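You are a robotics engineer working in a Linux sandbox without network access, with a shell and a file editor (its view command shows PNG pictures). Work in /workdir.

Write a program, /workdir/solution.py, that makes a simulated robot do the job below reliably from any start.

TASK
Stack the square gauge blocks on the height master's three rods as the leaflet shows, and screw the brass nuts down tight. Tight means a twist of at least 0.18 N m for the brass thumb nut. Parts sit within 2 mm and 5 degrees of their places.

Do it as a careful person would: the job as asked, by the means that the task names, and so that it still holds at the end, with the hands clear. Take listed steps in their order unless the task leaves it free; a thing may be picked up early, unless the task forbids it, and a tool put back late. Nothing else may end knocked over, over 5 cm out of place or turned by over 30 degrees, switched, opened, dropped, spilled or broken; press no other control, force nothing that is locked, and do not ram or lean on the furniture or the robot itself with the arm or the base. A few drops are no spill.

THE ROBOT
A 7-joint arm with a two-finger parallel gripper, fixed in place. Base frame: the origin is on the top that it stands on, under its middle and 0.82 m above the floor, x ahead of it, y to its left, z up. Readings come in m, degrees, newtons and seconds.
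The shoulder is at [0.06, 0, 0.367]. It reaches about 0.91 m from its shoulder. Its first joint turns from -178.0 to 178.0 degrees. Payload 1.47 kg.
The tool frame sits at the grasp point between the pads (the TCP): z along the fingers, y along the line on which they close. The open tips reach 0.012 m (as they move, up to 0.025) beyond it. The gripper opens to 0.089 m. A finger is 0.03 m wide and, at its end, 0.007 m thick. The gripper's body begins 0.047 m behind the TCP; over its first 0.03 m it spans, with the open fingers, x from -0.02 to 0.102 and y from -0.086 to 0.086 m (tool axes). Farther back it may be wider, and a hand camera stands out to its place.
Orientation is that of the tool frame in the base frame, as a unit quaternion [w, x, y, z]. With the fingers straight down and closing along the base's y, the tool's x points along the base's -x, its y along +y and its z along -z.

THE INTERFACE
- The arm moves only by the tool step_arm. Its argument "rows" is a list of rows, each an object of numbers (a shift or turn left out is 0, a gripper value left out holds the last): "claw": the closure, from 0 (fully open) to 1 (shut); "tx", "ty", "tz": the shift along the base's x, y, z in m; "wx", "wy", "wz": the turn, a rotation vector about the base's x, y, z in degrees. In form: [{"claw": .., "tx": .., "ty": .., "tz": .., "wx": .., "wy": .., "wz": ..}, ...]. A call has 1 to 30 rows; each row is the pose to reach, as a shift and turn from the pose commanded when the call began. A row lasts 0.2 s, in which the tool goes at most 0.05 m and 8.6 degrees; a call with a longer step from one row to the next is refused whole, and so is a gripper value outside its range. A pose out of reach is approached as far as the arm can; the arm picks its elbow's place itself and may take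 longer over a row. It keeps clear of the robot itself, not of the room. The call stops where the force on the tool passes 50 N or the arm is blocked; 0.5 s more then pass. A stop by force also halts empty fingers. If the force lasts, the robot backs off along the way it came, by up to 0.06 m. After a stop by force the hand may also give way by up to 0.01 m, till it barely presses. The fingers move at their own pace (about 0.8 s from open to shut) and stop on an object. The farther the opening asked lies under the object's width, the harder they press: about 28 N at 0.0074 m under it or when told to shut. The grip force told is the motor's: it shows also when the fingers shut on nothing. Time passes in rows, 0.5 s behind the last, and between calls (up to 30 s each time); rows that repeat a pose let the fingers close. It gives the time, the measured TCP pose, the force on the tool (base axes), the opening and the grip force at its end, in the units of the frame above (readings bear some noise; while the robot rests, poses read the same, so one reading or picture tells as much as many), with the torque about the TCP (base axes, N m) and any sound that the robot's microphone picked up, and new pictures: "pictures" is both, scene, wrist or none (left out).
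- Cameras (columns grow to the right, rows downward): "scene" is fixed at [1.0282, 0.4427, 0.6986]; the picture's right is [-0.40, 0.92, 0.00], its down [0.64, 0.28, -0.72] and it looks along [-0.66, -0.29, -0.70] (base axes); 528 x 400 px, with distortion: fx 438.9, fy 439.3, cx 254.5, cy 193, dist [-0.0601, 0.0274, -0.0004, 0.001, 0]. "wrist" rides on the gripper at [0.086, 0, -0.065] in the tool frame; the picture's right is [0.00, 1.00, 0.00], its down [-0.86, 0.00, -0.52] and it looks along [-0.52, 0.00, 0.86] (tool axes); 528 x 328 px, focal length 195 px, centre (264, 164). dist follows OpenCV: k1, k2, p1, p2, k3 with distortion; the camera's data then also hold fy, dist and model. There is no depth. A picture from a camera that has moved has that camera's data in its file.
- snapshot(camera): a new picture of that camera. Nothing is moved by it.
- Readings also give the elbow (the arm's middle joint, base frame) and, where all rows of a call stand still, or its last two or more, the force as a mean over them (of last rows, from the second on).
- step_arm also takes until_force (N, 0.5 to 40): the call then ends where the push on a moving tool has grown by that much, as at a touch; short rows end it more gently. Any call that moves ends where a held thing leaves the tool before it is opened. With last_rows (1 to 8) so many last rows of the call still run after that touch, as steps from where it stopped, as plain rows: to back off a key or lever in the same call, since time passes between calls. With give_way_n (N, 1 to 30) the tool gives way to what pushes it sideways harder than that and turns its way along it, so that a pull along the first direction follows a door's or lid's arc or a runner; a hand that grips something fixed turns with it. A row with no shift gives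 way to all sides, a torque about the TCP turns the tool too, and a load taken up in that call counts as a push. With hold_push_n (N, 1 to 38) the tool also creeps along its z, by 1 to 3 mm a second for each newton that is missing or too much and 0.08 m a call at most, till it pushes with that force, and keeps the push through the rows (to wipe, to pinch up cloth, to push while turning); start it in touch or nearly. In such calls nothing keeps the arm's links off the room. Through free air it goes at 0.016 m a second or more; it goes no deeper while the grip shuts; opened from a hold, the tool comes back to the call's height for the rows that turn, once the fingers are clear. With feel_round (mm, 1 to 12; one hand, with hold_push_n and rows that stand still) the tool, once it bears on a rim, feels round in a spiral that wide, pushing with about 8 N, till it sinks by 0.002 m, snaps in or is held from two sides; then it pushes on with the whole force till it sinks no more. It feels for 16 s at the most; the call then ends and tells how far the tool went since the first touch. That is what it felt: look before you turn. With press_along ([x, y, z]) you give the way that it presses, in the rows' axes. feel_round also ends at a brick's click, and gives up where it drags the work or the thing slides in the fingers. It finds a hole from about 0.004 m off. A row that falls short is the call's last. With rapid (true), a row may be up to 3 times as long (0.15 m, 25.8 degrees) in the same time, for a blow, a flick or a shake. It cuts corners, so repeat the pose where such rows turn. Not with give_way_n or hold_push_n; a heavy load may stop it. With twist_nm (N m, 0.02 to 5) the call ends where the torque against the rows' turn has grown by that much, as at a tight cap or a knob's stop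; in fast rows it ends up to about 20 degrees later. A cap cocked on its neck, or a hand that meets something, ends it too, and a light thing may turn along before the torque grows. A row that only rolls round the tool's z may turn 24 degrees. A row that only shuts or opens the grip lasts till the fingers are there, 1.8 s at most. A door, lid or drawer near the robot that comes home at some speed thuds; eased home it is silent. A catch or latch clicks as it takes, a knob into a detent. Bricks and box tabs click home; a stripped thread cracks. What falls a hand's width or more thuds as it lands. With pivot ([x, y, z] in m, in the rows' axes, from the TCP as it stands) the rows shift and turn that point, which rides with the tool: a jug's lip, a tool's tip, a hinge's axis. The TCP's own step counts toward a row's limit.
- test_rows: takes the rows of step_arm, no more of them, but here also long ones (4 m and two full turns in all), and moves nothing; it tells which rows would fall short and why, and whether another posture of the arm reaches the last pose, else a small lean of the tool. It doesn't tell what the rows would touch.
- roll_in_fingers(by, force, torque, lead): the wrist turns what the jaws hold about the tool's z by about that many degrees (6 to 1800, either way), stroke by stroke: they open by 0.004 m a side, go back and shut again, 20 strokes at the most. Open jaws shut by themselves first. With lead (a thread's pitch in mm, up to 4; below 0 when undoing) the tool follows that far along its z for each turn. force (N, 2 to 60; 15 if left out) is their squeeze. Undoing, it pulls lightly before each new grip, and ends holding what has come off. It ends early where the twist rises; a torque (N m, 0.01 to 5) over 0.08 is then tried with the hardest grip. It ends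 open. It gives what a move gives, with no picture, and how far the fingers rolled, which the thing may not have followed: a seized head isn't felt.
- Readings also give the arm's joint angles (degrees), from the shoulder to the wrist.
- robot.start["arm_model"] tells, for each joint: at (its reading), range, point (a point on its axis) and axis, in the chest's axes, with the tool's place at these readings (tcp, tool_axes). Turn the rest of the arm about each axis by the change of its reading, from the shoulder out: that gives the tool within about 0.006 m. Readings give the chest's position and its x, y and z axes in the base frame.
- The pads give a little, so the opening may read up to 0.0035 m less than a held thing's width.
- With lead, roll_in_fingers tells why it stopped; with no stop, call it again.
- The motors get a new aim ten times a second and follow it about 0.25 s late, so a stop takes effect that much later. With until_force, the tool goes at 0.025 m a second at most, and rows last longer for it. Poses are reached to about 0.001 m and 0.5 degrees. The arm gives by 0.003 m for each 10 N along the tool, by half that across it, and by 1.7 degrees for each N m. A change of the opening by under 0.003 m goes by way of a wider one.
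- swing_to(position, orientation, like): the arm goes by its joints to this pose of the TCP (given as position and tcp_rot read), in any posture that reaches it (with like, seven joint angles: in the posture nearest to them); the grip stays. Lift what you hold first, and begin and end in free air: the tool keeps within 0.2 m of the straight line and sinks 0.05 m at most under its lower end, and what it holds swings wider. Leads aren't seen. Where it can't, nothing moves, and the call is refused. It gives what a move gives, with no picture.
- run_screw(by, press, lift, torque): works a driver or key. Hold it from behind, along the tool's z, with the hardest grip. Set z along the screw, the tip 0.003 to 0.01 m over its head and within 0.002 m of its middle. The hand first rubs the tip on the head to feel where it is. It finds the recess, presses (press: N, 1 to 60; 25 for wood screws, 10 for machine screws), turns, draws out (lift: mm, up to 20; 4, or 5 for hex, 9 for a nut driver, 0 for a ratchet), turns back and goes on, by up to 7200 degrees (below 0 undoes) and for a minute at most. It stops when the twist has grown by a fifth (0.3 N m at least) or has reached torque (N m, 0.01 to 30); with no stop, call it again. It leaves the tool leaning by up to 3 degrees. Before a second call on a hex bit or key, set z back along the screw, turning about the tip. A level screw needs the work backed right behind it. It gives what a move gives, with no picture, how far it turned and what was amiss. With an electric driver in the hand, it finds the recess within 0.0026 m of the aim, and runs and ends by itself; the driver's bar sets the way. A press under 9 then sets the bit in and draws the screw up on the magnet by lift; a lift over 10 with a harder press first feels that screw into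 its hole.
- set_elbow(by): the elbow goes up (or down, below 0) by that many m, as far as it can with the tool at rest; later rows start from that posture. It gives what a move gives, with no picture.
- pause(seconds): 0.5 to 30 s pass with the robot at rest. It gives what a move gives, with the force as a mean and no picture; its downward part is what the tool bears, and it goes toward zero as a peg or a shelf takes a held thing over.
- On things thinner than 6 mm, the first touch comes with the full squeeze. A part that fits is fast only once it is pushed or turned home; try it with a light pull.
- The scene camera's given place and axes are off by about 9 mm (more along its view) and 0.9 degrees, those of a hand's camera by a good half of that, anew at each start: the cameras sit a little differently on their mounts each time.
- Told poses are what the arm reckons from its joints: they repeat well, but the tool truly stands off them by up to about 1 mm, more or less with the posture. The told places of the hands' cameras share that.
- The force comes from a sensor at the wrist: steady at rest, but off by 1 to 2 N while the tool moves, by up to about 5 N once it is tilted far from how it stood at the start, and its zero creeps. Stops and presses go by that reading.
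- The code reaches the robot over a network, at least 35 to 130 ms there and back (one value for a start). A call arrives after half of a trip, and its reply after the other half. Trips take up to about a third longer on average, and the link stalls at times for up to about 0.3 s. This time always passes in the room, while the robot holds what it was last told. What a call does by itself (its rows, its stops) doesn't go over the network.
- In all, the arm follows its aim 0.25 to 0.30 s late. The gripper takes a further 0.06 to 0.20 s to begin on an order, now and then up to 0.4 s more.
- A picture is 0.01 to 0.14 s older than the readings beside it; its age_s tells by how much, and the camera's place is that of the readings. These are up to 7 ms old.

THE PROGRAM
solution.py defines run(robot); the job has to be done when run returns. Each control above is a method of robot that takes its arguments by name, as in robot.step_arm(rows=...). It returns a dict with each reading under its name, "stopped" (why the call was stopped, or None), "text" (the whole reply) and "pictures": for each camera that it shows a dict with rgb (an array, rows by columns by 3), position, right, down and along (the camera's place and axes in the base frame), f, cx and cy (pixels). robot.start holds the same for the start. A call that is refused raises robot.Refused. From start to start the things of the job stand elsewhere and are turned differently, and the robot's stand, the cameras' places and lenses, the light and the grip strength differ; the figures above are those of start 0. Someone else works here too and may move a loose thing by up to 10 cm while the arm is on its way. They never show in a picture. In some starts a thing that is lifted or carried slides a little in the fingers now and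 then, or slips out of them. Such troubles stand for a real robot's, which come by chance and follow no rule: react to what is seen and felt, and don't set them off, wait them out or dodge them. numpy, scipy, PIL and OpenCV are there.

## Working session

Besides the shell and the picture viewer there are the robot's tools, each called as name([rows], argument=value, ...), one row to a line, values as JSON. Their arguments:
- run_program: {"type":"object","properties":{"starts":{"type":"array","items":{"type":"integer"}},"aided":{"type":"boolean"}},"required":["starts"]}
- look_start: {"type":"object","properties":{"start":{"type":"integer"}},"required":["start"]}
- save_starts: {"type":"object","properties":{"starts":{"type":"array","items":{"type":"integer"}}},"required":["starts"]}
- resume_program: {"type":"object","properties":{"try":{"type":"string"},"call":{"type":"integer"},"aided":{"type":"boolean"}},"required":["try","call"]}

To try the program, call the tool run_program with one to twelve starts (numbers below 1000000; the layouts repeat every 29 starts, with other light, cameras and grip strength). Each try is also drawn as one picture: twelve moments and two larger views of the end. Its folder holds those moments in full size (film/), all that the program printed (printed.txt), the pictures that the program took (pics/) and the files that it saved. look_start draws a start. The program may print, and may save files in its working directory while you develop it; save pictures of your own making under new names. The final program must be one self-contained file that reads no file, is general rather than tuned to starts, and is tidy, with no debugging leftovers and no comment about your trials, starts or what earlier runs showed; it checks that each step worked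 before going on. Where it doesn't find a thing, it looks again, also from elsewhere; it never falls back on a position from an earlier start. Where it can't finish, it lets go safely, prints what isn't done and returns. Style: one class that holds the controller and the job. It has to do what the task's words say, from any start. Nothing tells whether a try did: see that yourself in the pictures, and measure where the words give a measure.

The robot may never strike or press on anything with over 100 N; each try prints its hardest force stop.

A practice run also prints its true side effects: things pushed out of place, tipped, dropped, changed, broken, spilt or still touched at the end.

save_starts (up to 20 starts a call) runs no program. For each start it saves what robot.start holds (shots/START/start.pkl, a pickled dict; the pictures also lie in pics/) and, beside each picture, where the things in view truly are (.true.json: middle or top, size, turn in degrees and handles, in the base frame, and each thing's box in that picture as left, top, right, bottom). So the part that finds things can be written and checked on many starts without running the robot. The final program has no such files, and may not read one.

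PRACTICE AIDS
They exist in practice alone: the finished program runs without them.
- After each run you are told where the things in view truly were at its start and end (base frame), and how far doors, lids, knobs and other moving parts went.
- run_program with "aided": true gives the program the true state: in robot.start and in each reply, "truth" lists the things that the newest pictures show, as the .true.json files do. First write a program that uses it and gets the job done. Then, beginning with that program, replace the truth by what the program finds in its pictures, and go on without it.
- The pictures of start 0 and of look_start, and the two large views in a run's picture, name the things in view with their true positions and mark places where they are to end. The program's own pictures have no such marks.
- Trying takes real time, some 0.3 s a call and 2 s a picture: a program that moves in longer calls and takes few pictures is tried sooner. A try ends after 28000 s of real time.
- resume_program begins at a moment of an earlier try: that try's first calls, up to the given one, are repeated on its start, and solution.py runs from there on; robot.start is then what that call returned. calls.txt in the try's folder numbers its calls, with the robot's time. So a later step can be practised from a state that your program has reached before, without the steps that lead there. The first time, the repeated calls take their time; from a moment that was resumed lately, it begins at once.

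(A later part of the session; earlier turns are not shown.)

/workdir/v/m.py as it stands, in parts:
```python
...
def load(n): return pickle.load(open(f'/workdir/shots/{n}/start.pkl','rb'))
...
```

run_program(starts=[117,128,120,122,131,132,133,134,135,136,137,144])

```text
start 117: the program ran to its end; ended at 1404 s after 611 calls; force stops 0; side effects: none; picture: runs/034_start117/film.png
truly, at the start (base frame, m): master base middle [0.523, -0.252, 0.07], turned 78.0 degrees; square steel block middle [0.266, -0.217, 0.01], turned -16.0 degrees; square ceramic block middle [0.666, -0.231, 0.008], turned 104.0 degrees; square carbide block middle [0.621, -0.079, 0.005], turned -75.0 degrees; square steel block middle [0.724, -0.019, 0.015], turned -125.0 degrees; square ceramic block middle [0.384, -0.267, 0.013], turned 67.0 degrees; square carbide block middle [0.717, -0.077, 0.008], turned 97.0 degrees; square steel block middle [0.796, -0.042, 0.025], turned -94.0 degrees; square ceramic block middle [0.665, -0.278, 0.018], turned -55.0 degrees; square carbide block middle [0.73, -0.185, 0.01], turned -74.0 degrees; brass thumb nut middle [0.354, -0.196, 0.007], turned 44.0 degrees; brass thumb nut middle [0.43, -0.164, 0.007], turned 72.0 degrees; brass thumb nut middle [0.787, -0.284, 0.007], turned -21.0 degrees; leaflet middle [0.42, 0.08, 0.133], turned 4.0 degrees
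truly, at the end (base frame, m): master base middle [0.523, -0.252, 0.07], turned 78.0 degrees; square steel block middle [0.508, -0.318, 0.033], turned -12.0 degrees; square ceramic block middle [0.509, -0.318, 0.05], turned 78.0 degrees; square carbide block middle [0.509, -0.319, 0.063], turned -103.0 degrees; square steel block middle [0.523, -0.251, 0.038], turned 168.0 degrees; square ceramic block middle [0.523, -0.252, 0.065], turned 78.0 degrees; square carbide block middle [0.522, -0.252, 0.085], turned 77.0 degrees; square steel block middle [0.537, -0.185, 0.048], turned -12.0 degrees; square ceramic block middle [0.537, -0.185, 0.09], turned -13.0 degrees; square carbide block middle [0.537, -0.185, 0.118], turned -103.0 degrees; brass thumb nut middle [0.523, -0.252, 0.1], turned 17.0 degrees; brass thumb nut middle [0.509, -0.318, 0.075], turned 49.0 degrees; brass thumb nut middle [0.537, -0.185, 0.135], turned 8.0 degrees; leaflet middle [0.42, 0.08, 0.133], turned 4.0 degrees

start 128: the program ran to its end; ended at 1397 s after 628 calls; force stops 0; side effects: none; picture: runs/034_start128/film.png
truly, at the start (base frame, m): master base middle [0.42, -0.22, 0.07], turned 0.0 degrees; square steel block middle [0.35, -0.329, 0.01], turned -27.0 degrees; square ceramic block middle [0.428, -0.318, 0.008], turned 129.0 degrees; square carbide block middle [0.45, -0.132, 0.005], turned 78.0 degrees; square steel block middle [0.518, -0.136, 0.015], turned 78.0 degrees; square ceramic block middle [0.135, -0.218, 0.013], turned 72.0 degrees; square carbide block middle [0.593, -0.213, 0.008], turned 56.0 degrees; square steel block middle [0.478, -0.318, 0.025], turned -155.0 degrees; square ceramic block middle [0.384, -0.127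, 0.018], turned 76.0 degrees; square carbide block middle [0.549, -0.066, 0.01], turned 106.0 degrees; brass thumb nut middle [0.183, -0.222, 0.007], turned -158.0 degrees; brass thumb nut middle [0.707, -0.308, 0.007], turned 63.0 degrees; brass thumb nut middle [0.674, -0.132, 0.007], turned -89.0 degrees; leaflet middle [0.37, 0.073, 0.133], turned 3.0 degrees
truly, at the end (base frame, m): master base middle [0.42, -0.22, 0.07], turned 0.0 degrees; square steel block middle [0.352, -0.22, 0.033], turned -1.0 degrees; square ceramic block middle [0.351, -0.219, 0.05], turned 90.0 degrees; square carbide block middle [0.352, -0.22, 0.063], turned 89.0 degrees; square steel block middle [0.42, -0.22, 0.038], turned -91.0 degrees; square ceramic block middle [0.42, -0.22, 0.065], turned 179.0 degrees; square carbide block middle [0.42, -0.22, 0.085], turned 89.0 degrees; square steel block middle [0.488, -0.22, 0.048], turned -91.0 degrees; square ceramic block middle [0.488, -0.22, 0.09], turned 89.0 degrees; square carbide block middle [0.488, -0.22, 0.118], turned 89.0 degrees; brass thumb nut middle [0.42, -0.22, 0.1], turned 171.0 degrees; brass thumb nut middle [0.352, -0.22, 0.075], turned -37.0 degrees; brass thumb nut middle [0.488, -0.22, 0.135], turned -133.0 degrees; leaflet middle [0.37, 0.073, 0.133], turned 3.0 degrees

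start 120: the program ran to its end; ended at 1492 s after 688 calls; force stops 0; side effects: none; picture: runs/034_start120/film.png
truly, at the start (base frame, m): master base middle [0.425, 0.255, 0.07], turned 43.0 degrees; square steel block middle [0.306, 0.158, 0.01], turned 90.0 degrees; square ceramic block middle [0.617, 0.331, 0.008], turned -4.0 degrees; square carbide block middle [0.49, 0.147, 0.005], turned -72.0 degrees; square steel block middle [0.49, 0.473, 0.015], turned -51.0 degrees; square ceramic block middle [0.586, 0.278, 0.013], turned -125.0 degrees; square carbide block middle [0.358, 0.3, 0.008], turned -6.0 degrees; square steel block middle [0.692, 0.419, 0.025], turned -77.0 degrees; square ceramic block middle [0.443, 0.166, 0.018], turned -46.0 degrees; square carbide block middle [0.492, 0.39, 0.01], turned -124.0 degrees; brass thumb nut middle [0.224, 0.075, 0.007], turned 140.0 degrees; brass thumb nut middle [0.533, 0.238, 0.007], turned 4.0 degrees; brass thumb nut middle [0.533, 0.362, 0.007], turned -69.0 degrees
truly, at the end (base frame, m): master base middle [0.425, 0.255, 0.07], turned 43.0 degrees; square steel block middle [0.374, 0.21, 0.033], turned 132.0 degrees; square ceramic block middle [0.374, 0.209, 0.05], turned -48.0 degrees; square carbide block middle [0.374, 0.21, 0.063], turned -48.0 degrees; square steel block middle [0.424, 0.255, 0.038], turned -47.0 degrees; square ceramic block middle [0.424, 0.255, 0.065], turned -138.0 degrees; square carbide block middle [0.424, 0.256, 0.085], turned -48.0 degrees; square steel block middle [0.475, 0.302, 0.048], turned -138.0 degrees; square ceramic block middle [0.475, 0.302, 0.09], turned -48.0 degrees; square carbide block middle [0.475, 0.301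, 0.118], turned -138.0 degrees; brass thumb nut middle [0.475, 0.301, 0.135], turned 168.0 degrees; brass thumb nut middle [0.374, 0.209, 0.075], turned -23.0 degrees; brass thumb nut middle [0.425, 0.255, 0.1], turned -100.0 degrees; leaflet middle [0.255, 0.485, 0.133], turned 43.0 degrees

start 122: the program ran to its end; ended at 1525 s after 638 calls; force stops 0; side effects: none; picture: runs/034_start122/film.png
truly, at the start (base frame, m): master base middle [0.469, 0.316, 0.07], turned 54.0 degrees; square steel block middle [0.52, 0.24, 0.01], turned -16.0 degrees; square ceramic block middle [0.404, 0.416, 0.008], turned 85.0 degrees; square carbide block middle [0.323, 0.212, 0.005], turned 119.0 degrees; square steel block middle [0.55, 0.45, 0.015], turned -8.0 degrees; square ceramic block middle [0.296, 0.0, 0.013], turned -31.0 degrees; square carbide block middle [0.497, 0.177, 0.008], turned -142.0 degrees; square steel block middle [0.356, 0.161, 0.025], turned 108.0 degrees; square ceramic block middle [0.26, 0.248, 0.018], turned -137.0 degrees; square carbide block middle [0.602, 0.301, 0.01], turned 158.0 degrees; brass thumb nut middle [0.339, 0.056, 0.007], turned -106.0 degrees; brass thumb nut middle [0.655, 0.397, 0.007], turned 15.0 degrees; brass thumb nut middle [0.414, 0.084, 0.007], turned 102.0 degrees; leaflet middle [0.19, 0.438, 0.133], turned 48.0 degrees
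truly, at the end (base frame, m): master base middle [0.469, 0.316, 0.07], turned 54.0 degrees; square steel block middle [0.429, 0.261, 0.033], turned -37.0 degrees; square ceramic block middle [0.428, 0.26, 0.05], turned 54.0 degrees; square carbide block middle [0.428, 0.261, 0.063], turned 143.0 degrees; square steel block middle [0.468, 0.316, 0.038], turned -36.0 degrees; square ceramic block middle [0.469, 0.315, 0.065], turned 144.0 degrees; square carbide block middle [0.469, 0.315, 0.085], turned -127.0 degrees; square steel block middle [0.509, 0.37, 0.048], turned 144.0 degrees; square ceramic block middle [0.509, 0.371, 0.09], turned -126.0 degrees; square carbide block middle [0.509, 0.371, 0.118], turned 143.0 degrees; brass thumb nut middle [0.509, 0.371, 0.135], turned -162.0 degrees; brass thumb nut middle [0.469, 0.316, 0.1], turned -40.0 degrees; brass thumb nut middle [0.428, 0.261, 0.075], turned 80.0 degrees; leaflet middle [0.19, 0.438, 0.133], turned 48.0 degrees

start 131: the program ran to its end; ended at 1422 s after 606 calls; force stops 0; side effects: none; picture: runs/034_start131/film.png
truly, at the start (base frame, m): master base middle [0.417, 0.177, 0.07], turned 45.0 degrees; square steel block middle [0.205, 0.051, 0.01], turned -25.0 degrees; square ceramic block middle [0.317, 0.181, 0.008], turned 76.0 degrees; square carbide block middle [0.261, 0.016, 0.005], turned -23.0 degrees; square steel block middle [0.437, 0.036, 0.015], turned 123.0 degrees; square ceramic block middle [0.573, 0.224, 0.013], turned 88.0 degrees; square carbide block middle [0.474, 0.132, 0.008], turned 52.0 degrees; square steel block middle [0.552, 0.268, 0.025], turned 54.0 degrees; square ceramic block middle [0.316, 0.251, 0.018], turned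 78.0 degrees; square carbide block middle [0.503, 0.346, 0.01], turned -162.0 degrees; brass thumb nut middle [0.408, 0.282, 0.007], turned -25.0 degrees; brass thumb nut middle [0.495, 0.082, 0.007], turned 50.0 degrees; brass thumb nut middle [0.3, 0.068, 0.007], turned -7.0 degrees
truly, at the end (base frame, m): master base middle [0.417, 0.177, 0.07], turned 45.0 degrees; square steel block middle [0.369, 0.129, 0.033], turned -45.0 degrees; square ceramic block middle [0.369, 0.129, 0.05], turned 44.0 degrees; square carbide block middle [0.369, 0.129, 0.063], turned -45.0 degrees; square steel block middle [0.417, 0.177, 0.038], turned 135.0 degrees; square ceramic block middle [0.417, 0.177, 0.065], turned 135.0 degrees; square carbide block middle [0.417, 0.177, 0.085], turned 134.0 degrees; square steel block middle [0.465, 0.225, 0.048], turned 45.0 degrees; square ceramic block middle [0.465, 0.225, 0.09], turned 45.0 degrees; square carbide block middle [0.465, 0.224, 0.118], turned -136.0 degrees; brass thumb nut middle [0.369, 0.129, 0.075], turned -74.0 degrees; brass thumb nut middle [0.417, 0.177, 0.1], turned 25.0 degrees; brass thumb nut middle [0.465, 0.225, 0.135], turned -6.0 degrees; leaflet middle [0.294, 0.444, 0.133], turned 46.0 degrees

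start 132: the program ran to its end; ended at 1421 s after 616 calls; force stops 0; side effects: none; picture: runs/034_start132/film.png
truly, at the start (base frame, m): master base middle [0.463, 0.202, 0.07], turned 47.0 degrees; square steel block middle [0.463, 0.073, 0.01], turned 97.0 degrees; square ceramic block middle [0.314, 0.232, 0.008], turned 141.0 degrees; square carbide block middle [0.262, 0.18, 0.005], turned 36.0 degrees; square steel block middle [0.544, 0.459, 0.015], turned -20.0 degrees; square ceramic block middle [0.325, -0.008, 0.013], turned 46.0 degrees; square carbide block middle [0.537, 0.384, 0.008], turned 1.0 degrees; square steel block middle [0.481, 0.443, 0.025], turned -162.0 degrees; square ceramic block middle [0.379, 0.072, 0.018], turned 122.0 degrees; square carbide block middle [0.409, 0.377, 0.01], turned -75.0 degrees; brass thumb nut middle [0.434, 0.319, 0.007], turned 55.0 degrees; brass thumb nut middle [0.617, 0.238, 0.007], turned -129.0 degrees; brass thumb nut middle [0.569, 0.198, 0.007], turned 156.0 degrees; leaflet middle [0.2, 0.428, 0.133], turned 39.0 degrees
truly, at the end (base frame, m): master base middle [0.463, 0.202, 0.07], turned 47.0 degrees; square steel block middle [0.416, 0.153, 0.033], turned 136.0 degrees; square ceramic block middle [0.417, 0.153, 0.05], turned 136.0 degrees; square carbide block middle [0.416, 0.153, 0.063], turned 47.0 degrees; square steel block middle [0.463, 0.202, 0.038], turned -44.0 degrees; square ceramic block middle [0.463, 0.202, 0.065], turned 46.0 degrees; square carbide block middle [0.463, 0.202, 0.085], turned -44.0 degrees; square steel block middle [0.51, 0.252, 0.048], turned -134.0 degrees; square ceramic block middle [0.509, 0.252, 0.09], turned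 136.0 degrees; square carbide block middle [0.51, 0.252, 0.118], turned -134.0 degrees; brass thumb nut middle [0.416, 0.153, 0.075], turned 4.0 degrees; brass thumb nut middle [0.51, 0.252, 0.135], turned -159.0 degrees; brass thumb nut middle [0.463, 0.202, 0.1], turned 99.0 degrees; leaflet middle [0.2, 0.428, 0.133], turned 39.0 degrees

start 133: the program ran to its end; ended at 2700 s after 958 calls; force stops 0; side effects: none; picture: runs/034_start133/film.png
truly, at the start (base frame, m): master base middle [0.363, 0.179, 0.07], turned 44.0 degrees; square steel block middle [0.505, 0.213, 0.01], turned -37.0 degrees; square ceramic block middle [0.389, 0.097, 0.008], turned 27.0 degrees; square carbide block middle [0.233, 0.16, 0.005], turned -169.0 degrees; square steel block middle [0.436, 0.383, 0.015], turned -55.0 degrees; square ceramic block middle [0.194, 0.012, 0.013], turned 129.0 degrees; square carbide block middle [0.522, 0.323, 0.008], turned -140.0 degrees; square steel block middle [0.566, 0.427, 0.025], turned 95.0 degrees; square ceramic block middle [0.212, 0.076, 0.018], turned -4.0 degrees; square carbide block middle [0.373, 0.048, 0.01], turned -157.0 degrees; brass thumb nut middle [0.338, 0.3, 0.007], turned -63.0 degrees; brass thumb nut middle [0.265, 0.287, 0.007], turned 171.0 degrees; brass thumb nut middle [0.468, 0.277, 0.007], turned 77.0 degrees
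truly, at the end (base frame, m): master base middle [0.363, 0.179, 0.07], turned 43.0 degrees; square steel block middle [0.313, 0.132, 0.033], turned -47.0 degrees; square ceramic block middle [0.314, 0.133, 0.05], turned 44.0 degrees; square carbide block middle [0.314, 0.133, 0.063], turned 43.0 degrees; square steel block middle [0.362, 0.179, 0.038], turned -47.0 degrees; square ceramic block middle [0.363, 0.179, 0.065], turned -137.0 degrees; square carbide block middle [0.363, 0.179, 0.085], turned -137.0 degrees; square steel block middle [0.413, 0.225, 0.048], turned 133.0 degrees; square ceramic block middle [0.413, 0.225, 0.09], turned -47.0 degrees; square carbide block middle [0.412, 0.225, 0.118], turned -137.0 degrees; brass thumb nut middle [0.363, 0.179, 0.1], turned -120.0 degrees; brass thumb nut middle [0.413, 0.225, 0.135], turned 114.0 degrees; brass thumb nut middle [0.313, 0.132, 0.075], turned 22.0 degrees; leaflet middle [0.183, 0.426, 0.133], turned 43.0 degrees
The fingers slid on the brass nut for rod 1 before it was felt to be tight.

start 134: the program ran to its end; ended at 1732 s after 721 calls; force stops 0; side effects: none; picture: runs/034_start134/film.png
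truly, at the start (base frame, m): master base middle [0.372, 0.356, 0.07], turned 43.0 degrees; square steel block middle [0.216, 0.328, 0.01], turned -153.0 degrees; square ceramic block middle [0.385, 0.487, 0.008], turned 93.0 degrees; square carbide block middle [0.232, 0.245, 0.005], turned 153.0 degrees; square steel block middle [0.609, 0.488, 0.015], turned -108.0 degrees; square ceramic block middle [0.288, 0.146, 0.013], turned -9.0 degrees; square carbide block middle [0.554, 0.384, 0.008], turned -54.0 degrees; square steel block middle [0.486, 0.508, 0.025], turned -21.0 degrees; square ceramic block middle [0.385, 0.213, 0.018], turned 45.0 degrees; square carbide block middle [0.29, 0.395, 0.01], turned -10.0 degrees; brass thumb nut middle [0.434, 0.287, 0.007], turned 93.0 degrees; brass thumb nut middle [0.154, 0.169, 0.007], turned -142.0 degrees; brass thumb nut middle [0.496, 0.344, 0.007], turned 100.0 degrees; leaflet middle [0.108, 0.464, 0.133], turned 53.0 degrees
truly, at the end (base frame, m): master base middle [0.372, 0.356, 0.07], turned 42.0 degrees; square steel block middle [0.321, 0.31, 0.033], turned -138.0 degrees; square ceramic block middle [0.322, 0.311, 0.05], turned 42.0 degrees; square carbide block middle [0.321, 0.31, 0.063], turned 132.0 degrees; square steel block middle [0.372, 0.356, 0.038], turned -48.0 degrees; square ceramic block middle [0.372, 0.356, 0.065], turned 42.0 degrees; square carbide block middle [0.372, 0.356, 0.085], turned -48.0 degrees; square steel block middle [0.423, 0.401, 0.048], turned -48.0 degrees; square ceramic block middle [0.423, 0.402, 0.09], turned 42.0 degrees; square carbide block middle [0.423, 0.402, 0.118], turned -48.0 degrees; brass thumb nut middle [0.322, 0.31, 0.075], turned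 64.0 degrees; brass thumb nut middle [0.422, 0.402, 0.135], turned 123.0 degrees; brass thumb nut middle [0.372, 0.356, 0.1], turned 65.0 degrees; leaflet middle [0.108, 0.464, 0.133], turned 53.0 degrees

start 135: the program ran to its end; ended at 1935 s after 784 calls; force stops 0; side effects: none; picture: runs/034_start135/film.png
truly, at the start (base frame, m): master base middle [0.229, 0.465, 0.07], turned 92.0 degrees; square steel block middle [0.339, 0.381, 0.01], turned 151.0 degrees; square ceramic block middle [0.131, 0.626, 0.008], turned 160.0 degrees; square carbide block middle [0.117, 0.55, 0.005], turned -58.0 degrees; square steel block middle [0.088, 0.433, 0.015], turned -68.0 degrees; square ceramic block middle [0.278, 0.197, 0.013], turned -102.0 degrees; square carbide block middle [0.178, 0.606, 0.008], turned -83.0 degrees; square steel block middle [0.315, 0.469, 0.025], turned 106.0 degrees; square ceramic block middle [0.109, 0.374, 0.018], turned -95.0 degrees; square carbide block middle [0.157, 0.431, 0.01], turned 85.0 degrees; brass thumb nut middle [0.239, 0.145, 0.007], turned 133.0 degrees; brass thumb nut middle [0.069, 0.306, 0.007], turned -110.0 degrees; brass thumb nut middle [0.144, 0.673, 0.007], turned 156.0 degrees
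truly, at the end (base frame, m): master base middle [0.228, 0.465, 0.07], turned 92.0 degrees; square steel block middle [0.231, 0.397, 0.033], turned -178.0 degrees; square ceramic block middle [0.23, 0.398, 0.05], turned -178.0 degrees; square carbide block middle [0.231, 0.398, 0.063], turned -89.0 degrees; square steel block middle [0.229, 0.466, 0.038], turned -88.0 degrees; square ceramic block middle [0.229, 0.466, 0.065], turned -179.0 degrees; square carbide block middle [0.229, 0.465, 0.085], turned -89.0 degrees; square steel block middle [0.226, 0.534, 0.048], turned 92.0 degrees; square ceramic block middle [0.226, 0.533, 0.09], turned -89.0 degrees; square carbide block middle [0.226, 0.534, 0.118], turned 91.0 degrees; brass thumb nut middle [0.226, 0.533, 0.135], turned 154.0 degrees; brass thumb nut middle [0.228, 0.465, 0.1], turned -146.0 degrees; brass thumb nut middle [0.231, 0.397, 0.075], turned 152.0 degrees; leaflet middle [-0.083, 0.51, 0.133], turned 91.0 degrees

start 136: the program ran to its end; ended at 1487 s after 644 calls; force stops 0; side effects: none; picture: runs/034_start136/film.png
truly, at the start (base frame, m): master base middle [0.449, -0.237, 0.07], turned -88.0 degrees; square steel block middle [0.347, -0.3, 0.01], turned 78.0 degrees; square ceramic block middle [0.681, -0.219, 0.008], turned 117.0 degrees; square carbide block middle [0.316, -0.127, 0.005], turned 168.0 degrees; square steel block middle [0.479, -0.081, 0.015], turned 47.0 degrees; square ceramic block middle [0.302, -0.214, 0.013], turned 100.0 degrees; square carbide block middle [0.641, -0.318, 0.008], turned 157.0 degrees; square steel block middle [0.53, -0.184, 0.025], turned -62.0 degrees; square ceramic block middle [0.2, -0.158, 0.018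], turned 159.0 degrees; square carbide block middle [0.742, -0.186, 0.01], turned -34.0 degrees; brass thumb nut middle [0.405, -0.071, 0.007], turned -106.0 degrees; brass thumb nut middle [0.253, -0.32, 0.007], turned 147.0 degrees; brass thumb nut middle [0.553, -0.24, 0.007], turned 129.0 degrees; leaflet middle [0.533, 0.086, 0.133], turned -8.0 degrees
truly, at the end (base frame, m): master base middle [0.449, -0.237, 0.07], turned -88.0 degrees; square steel block middle [0.447, -0.169, 0.033], turned 92.0 degrees; square ceramic block middle [0.447, -0.169, 0.05], turned 91.0 degrees; square carbide block middle [0.447, -0.17, 0.063], turned -179.0 degrees; square steel block middle [0.449, -0.237, 0.038], turned 91.0 degrees; square ceramic block middle [0.449, -0.237, 0.065], turned -179.0 degrees; square carbide block middle [0.449, -0.237, 0.085], turned -179.0 degrees; square steel block middle [0.45, -0.305, 0.048], turned 1.0 degrees; square ceramic block middle [0.451, -0.305, 0.09], turned -178.0 degrees; square carbide block middle [0.451, -0.305, 0.118], turned 1.0 degrees; brass thumb nut middle [0.451, -0.305, 0.135], turned -179.0 degrees; brass thumb nut middle [0.449, -0.237, 0.1], turned 109.0 degrees; brass thumb nut middle [0.447, -0.169, 0.075], turned 90.0 degrees; leaflet middle [0.533, 0.086, 0.133], turned -8.0 degrees

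start 137: the program ran to its end; ended at 2072 s after 821 calls; force stops 0; side effects: none; picture: runs/034_start137/film.png
truly, at the start (base frame, m): master base middle [0.436, 0.313, 0.07], turned -146.0 degrees; square steel block middle [0.357, 0.17, 0.01], turned -79.0 degrees; square ceramic block middle [0.625, 0.336, 0.008], turned 19.0 degrees; square carbide block middle [0.385, 0.064, 0.005], turned 169.0 degrees; square steel block middle [0.534, 0.265, 0.015], turned 37.0 degrees; square ceramic block middle [0.519, 0.192, 0.013], turned -161.0 degrees; square carbide block middle [0.662, 0.398, 0.008], turned 167.0 degrees; square steel block middle [0.605, 0.416, 0.025], turned -101.0 degrees; square ceramic block middle [0.472, 0.132, 0.018], turned 36.0 degrees; square carbide block middle [0.563, 0.441, 0.01], turned -59.0 degrees; brass thumb nut middle [0.589, 0.253, 0.007], turned 109.0 degrees; brass thumb nut middle [0.415, 0.113, 0.007], turned -67.0 degrees; brass thumb nut middle [0.454, 0.179, 0.007], turned -36.0 degrees; leaflet middle [0.285, 0.446, 0.133], turned 50.0 degrees
truly, at the end (base frame, m): master base middle [0.437, 0.313, 0.07], turned -147.0 degrees; square steel block middle [0.493, 0.351, 0.033], turned 33.0 degrees; square ceramic block middle [0.494, 0.351, 0.05], turned 33.0 degrees; square carbide block middle [0.493, 0.351, 0.063], turned -147.0 degrees; square steel block middle [0.436, 0.313, 0.038], turned 33.0 degrees; square ceramic block middle [0.436, 0.313, 0.065], turned -147.0 degrees; square carbide block middle [0.436, 0.313, 0.085], turned 123.0 degrees; square steel block middle [0.38, 0.276, 0.048], turned -147.0 degrees; square ceramic block middle [0.38, 0.276, 0.09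], turned 33.0 degrees; square carbide block middle [0.38, 0.276, 0.118], turned -57.0 degrees; brass thumb nut middle [0.38, 0.276, 0.135], turned 62.0 degrees; brass thumb nut middle [0.437, 0.313, 0.1], turned -80.0 degrees; brass thumb nut middle [0.493, 0.351, 0.075], turned -42.0 degrees; leaflet middle [0.285, 0.446, 0.133], turned 50.0 degrees

start 144: the program ran to its end; ended at 1436 s after 655 calls; force stops 0; side effects: none; picture: runs/034_start144/film.png
truly, at the start (base frame, m): master base middle [0.306, -0.494, 0.07], turned -49.0 degrees; square steel block middle [0.185, -0.404, 0.01], turned 15.0 degrees; square ceramic block middle [0.432, -0.499, 0.008], turned -11.0 degrees; square carbide block middle [0.133, -0.416, 0.005], turned 144.0 degrees; square steel block middle [0.312, -0.356, 0.015], turned -80.0 degrees; square ceramic block middle [0.068, -0.348, 0.013], turned 129.0 degrees; square carbide block middle [0.471, -0.641, 0.008], turned -56.0 degrees; square steel block middle [0.342, -0.647, 0.025], turned -72.0 degrees; square ceramic block middle [0.408, -0.414, 0.018], turned -35.0 degrees; square carbide block middle [0.501, -0.535, 0.01], turned 49.0 degrees; brass thumb nut middle [0.198, -0.328, 0.007], turned -69.0 degrees; brass thumb nut middle [0.156, -0.363, 0.007], turned 12.0 degrees; brass thumb nut middle [0.191, -0.204, 0.007], turned -6.0 degrees; leaflet middle [0.417, -0.188, 0.133], turned -37.0 degrees
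truly, at the end (base frame, m): master base middle [0.306, -0.494, 0.07], turned -49.0 degrees; square steel block middle [0.262, -0.442, 0.033], turned 41.0 degrees; square ceramic block middle [0.262, -0.442, 0.05], turned -50.0 degrees; square carbide block middle [0.262, -0.443, 0.063], turned 130.0 degrees; square steel block middle [0.306, -0.494, 0.038], turned -50.0 degrees; square ceramic block middle [0.306, -0.494, 0.065], turned 40.0 degrees; square carbide block middle [0.306, -0.494, 0.085], turned -50.0 degrees; square steel block middle [0.35, -0.546, 0.048], turned -49.0 degrees; square ceramic block middle [0.351, -0.545, 0.09], turned -50.0 degrees; square carbide block middle [0.351, -0.545, 0.118], turned 40.0 degrees; brass thumb nut middle [0.351, -0.545, 0.135], turned -132.0 degrees; brass thumb nut middle [0.262, -0.442, 0.075], turned -14.0 degrees; brass thumb nut middle [0.306, -0.494, 0.1], turned -36.0 degrees; leaflet middle [0.417, -0.188, 0.133], turned -37.0 degrees
```

```bash
cd /workdir/v; cmp ../solution.py ../runs/034_start144/solution.py && echo "solution.py is the file that ran"; cat > t55.py <<'E'
import json,glob,numpy as np,cv2
ims=[]
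for n in (117,128,120,122,131,132,133,134,135,136,137,144):
    d=f'/workdir/runs/034_start{n}'
    J=[json.load(open(f)) for f in sorted(glob.glob(d+'/pics/*_wrist.json'),key=lambda f:int(f.split('/')[-1].split('_')[0]))][1:]
    C=[l.split() for l in open(d+'/calls.txt')]; S=[i for i,c in enumerate(C) if c[3]=='snapshot']
    assert len(S)==len(J),(len(S),len(J))
    ev=''
    for k,(i,j) in enumerate(zip(S,J)):
        z=0.855*np.array(j['along'])-0.519*np.array(j['down']); x=-0.519*np.array(j['along'])-0.855*np.array(j['down'])
        tcp=np.array(j['position'])-0.086*x+0.065*z
        ev+='G' if tcp[2]<0.078 and C[i-1][3]=='step_arm' and C[i-2][3]=='step_arm' and C[i-3][3]=='step_arm' else '.'
    print(n,'grips',ev.count('G'),ev[12:])
    im=cv2.imread(sorted(glob.glob(d+'/film/*.png'))[-1])[:,:528]; ims.append(cv2.putText(im.copy(),str(n),(8,390),0,0.9,(0,0,255),2))
cv2.imwrite('a.png',cv2.resize(np.vstack([np.hstack(ims[i:i+4]) for i in (0,4,8)]),None,fx=.85,fy=.85,interpolation=cv2.INTER_AREA))
E
python t55.py; grep -nE "open\(|pickle|import os|truth|TODO|debug" ../solution.py; grep -n "print(" ../solution.py
```

```text
solution.py is the file that ran
117 grips 12 ......G..G..G..G..G..G..G..G..G..G...G...G.....
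128 grips 13 .......G..G..G..G..G..G..G..G..G..G...G......G...G.....
120 grips 14 .....G..G..G..G........G..G..G..G....G..G..G..G.........G...G.....
122 grips 12 ......G..G..G..G..G..G..G..G..G..G...G...G.....
131 grips 12 ...G..G..G..G..G..G..G..G..G..G...G...G.....
132 grips 12 ....G..G..G..G..G..G..G..G..G..G...G...G.....
133 grips 12 ...G..G..G..G..G..G..G..G..G..G...G...G.....
134 grips 12 ....G..G..G..G..G..G..G..G..G..G...G...G.....
135 grips 12 .....G..G..G..G..G..G..G..G..G..G...G...G.....
136 grips 13 ......G..G..G..G..G..G..G..G..G..G...G...G....G.....
137 grips 12 ...G..G..G..G..G..G..G..G..G......G...G...G.....
144 grips 14 .........G....G..G..G..G..G..G..G..G..G....G..G...G...G.....
227:            print("Stopped:", trouble)
228:            print("Not done:", ", ".join(self.name(part) for part in self.parts if not part.done))
481:            print(f"The fingers slid on the {self.name(nut)} before it was felt to be tight.")
```

View /workdir/v/a.png

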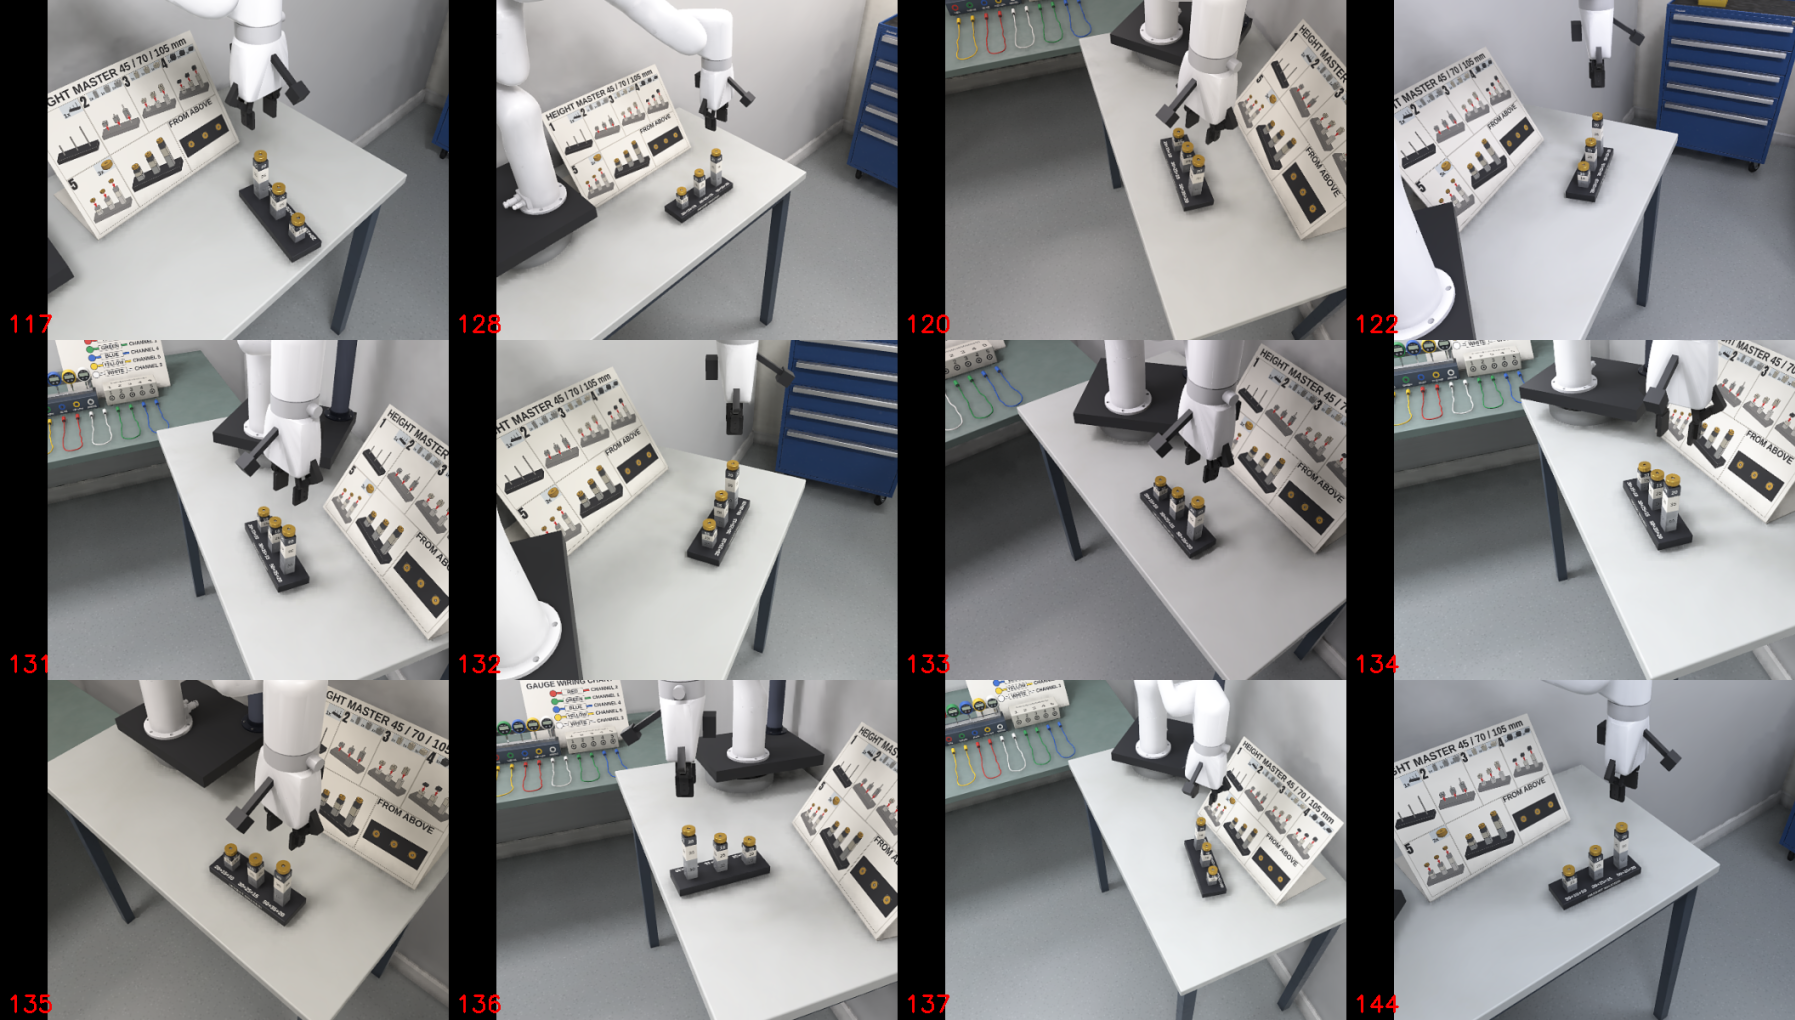

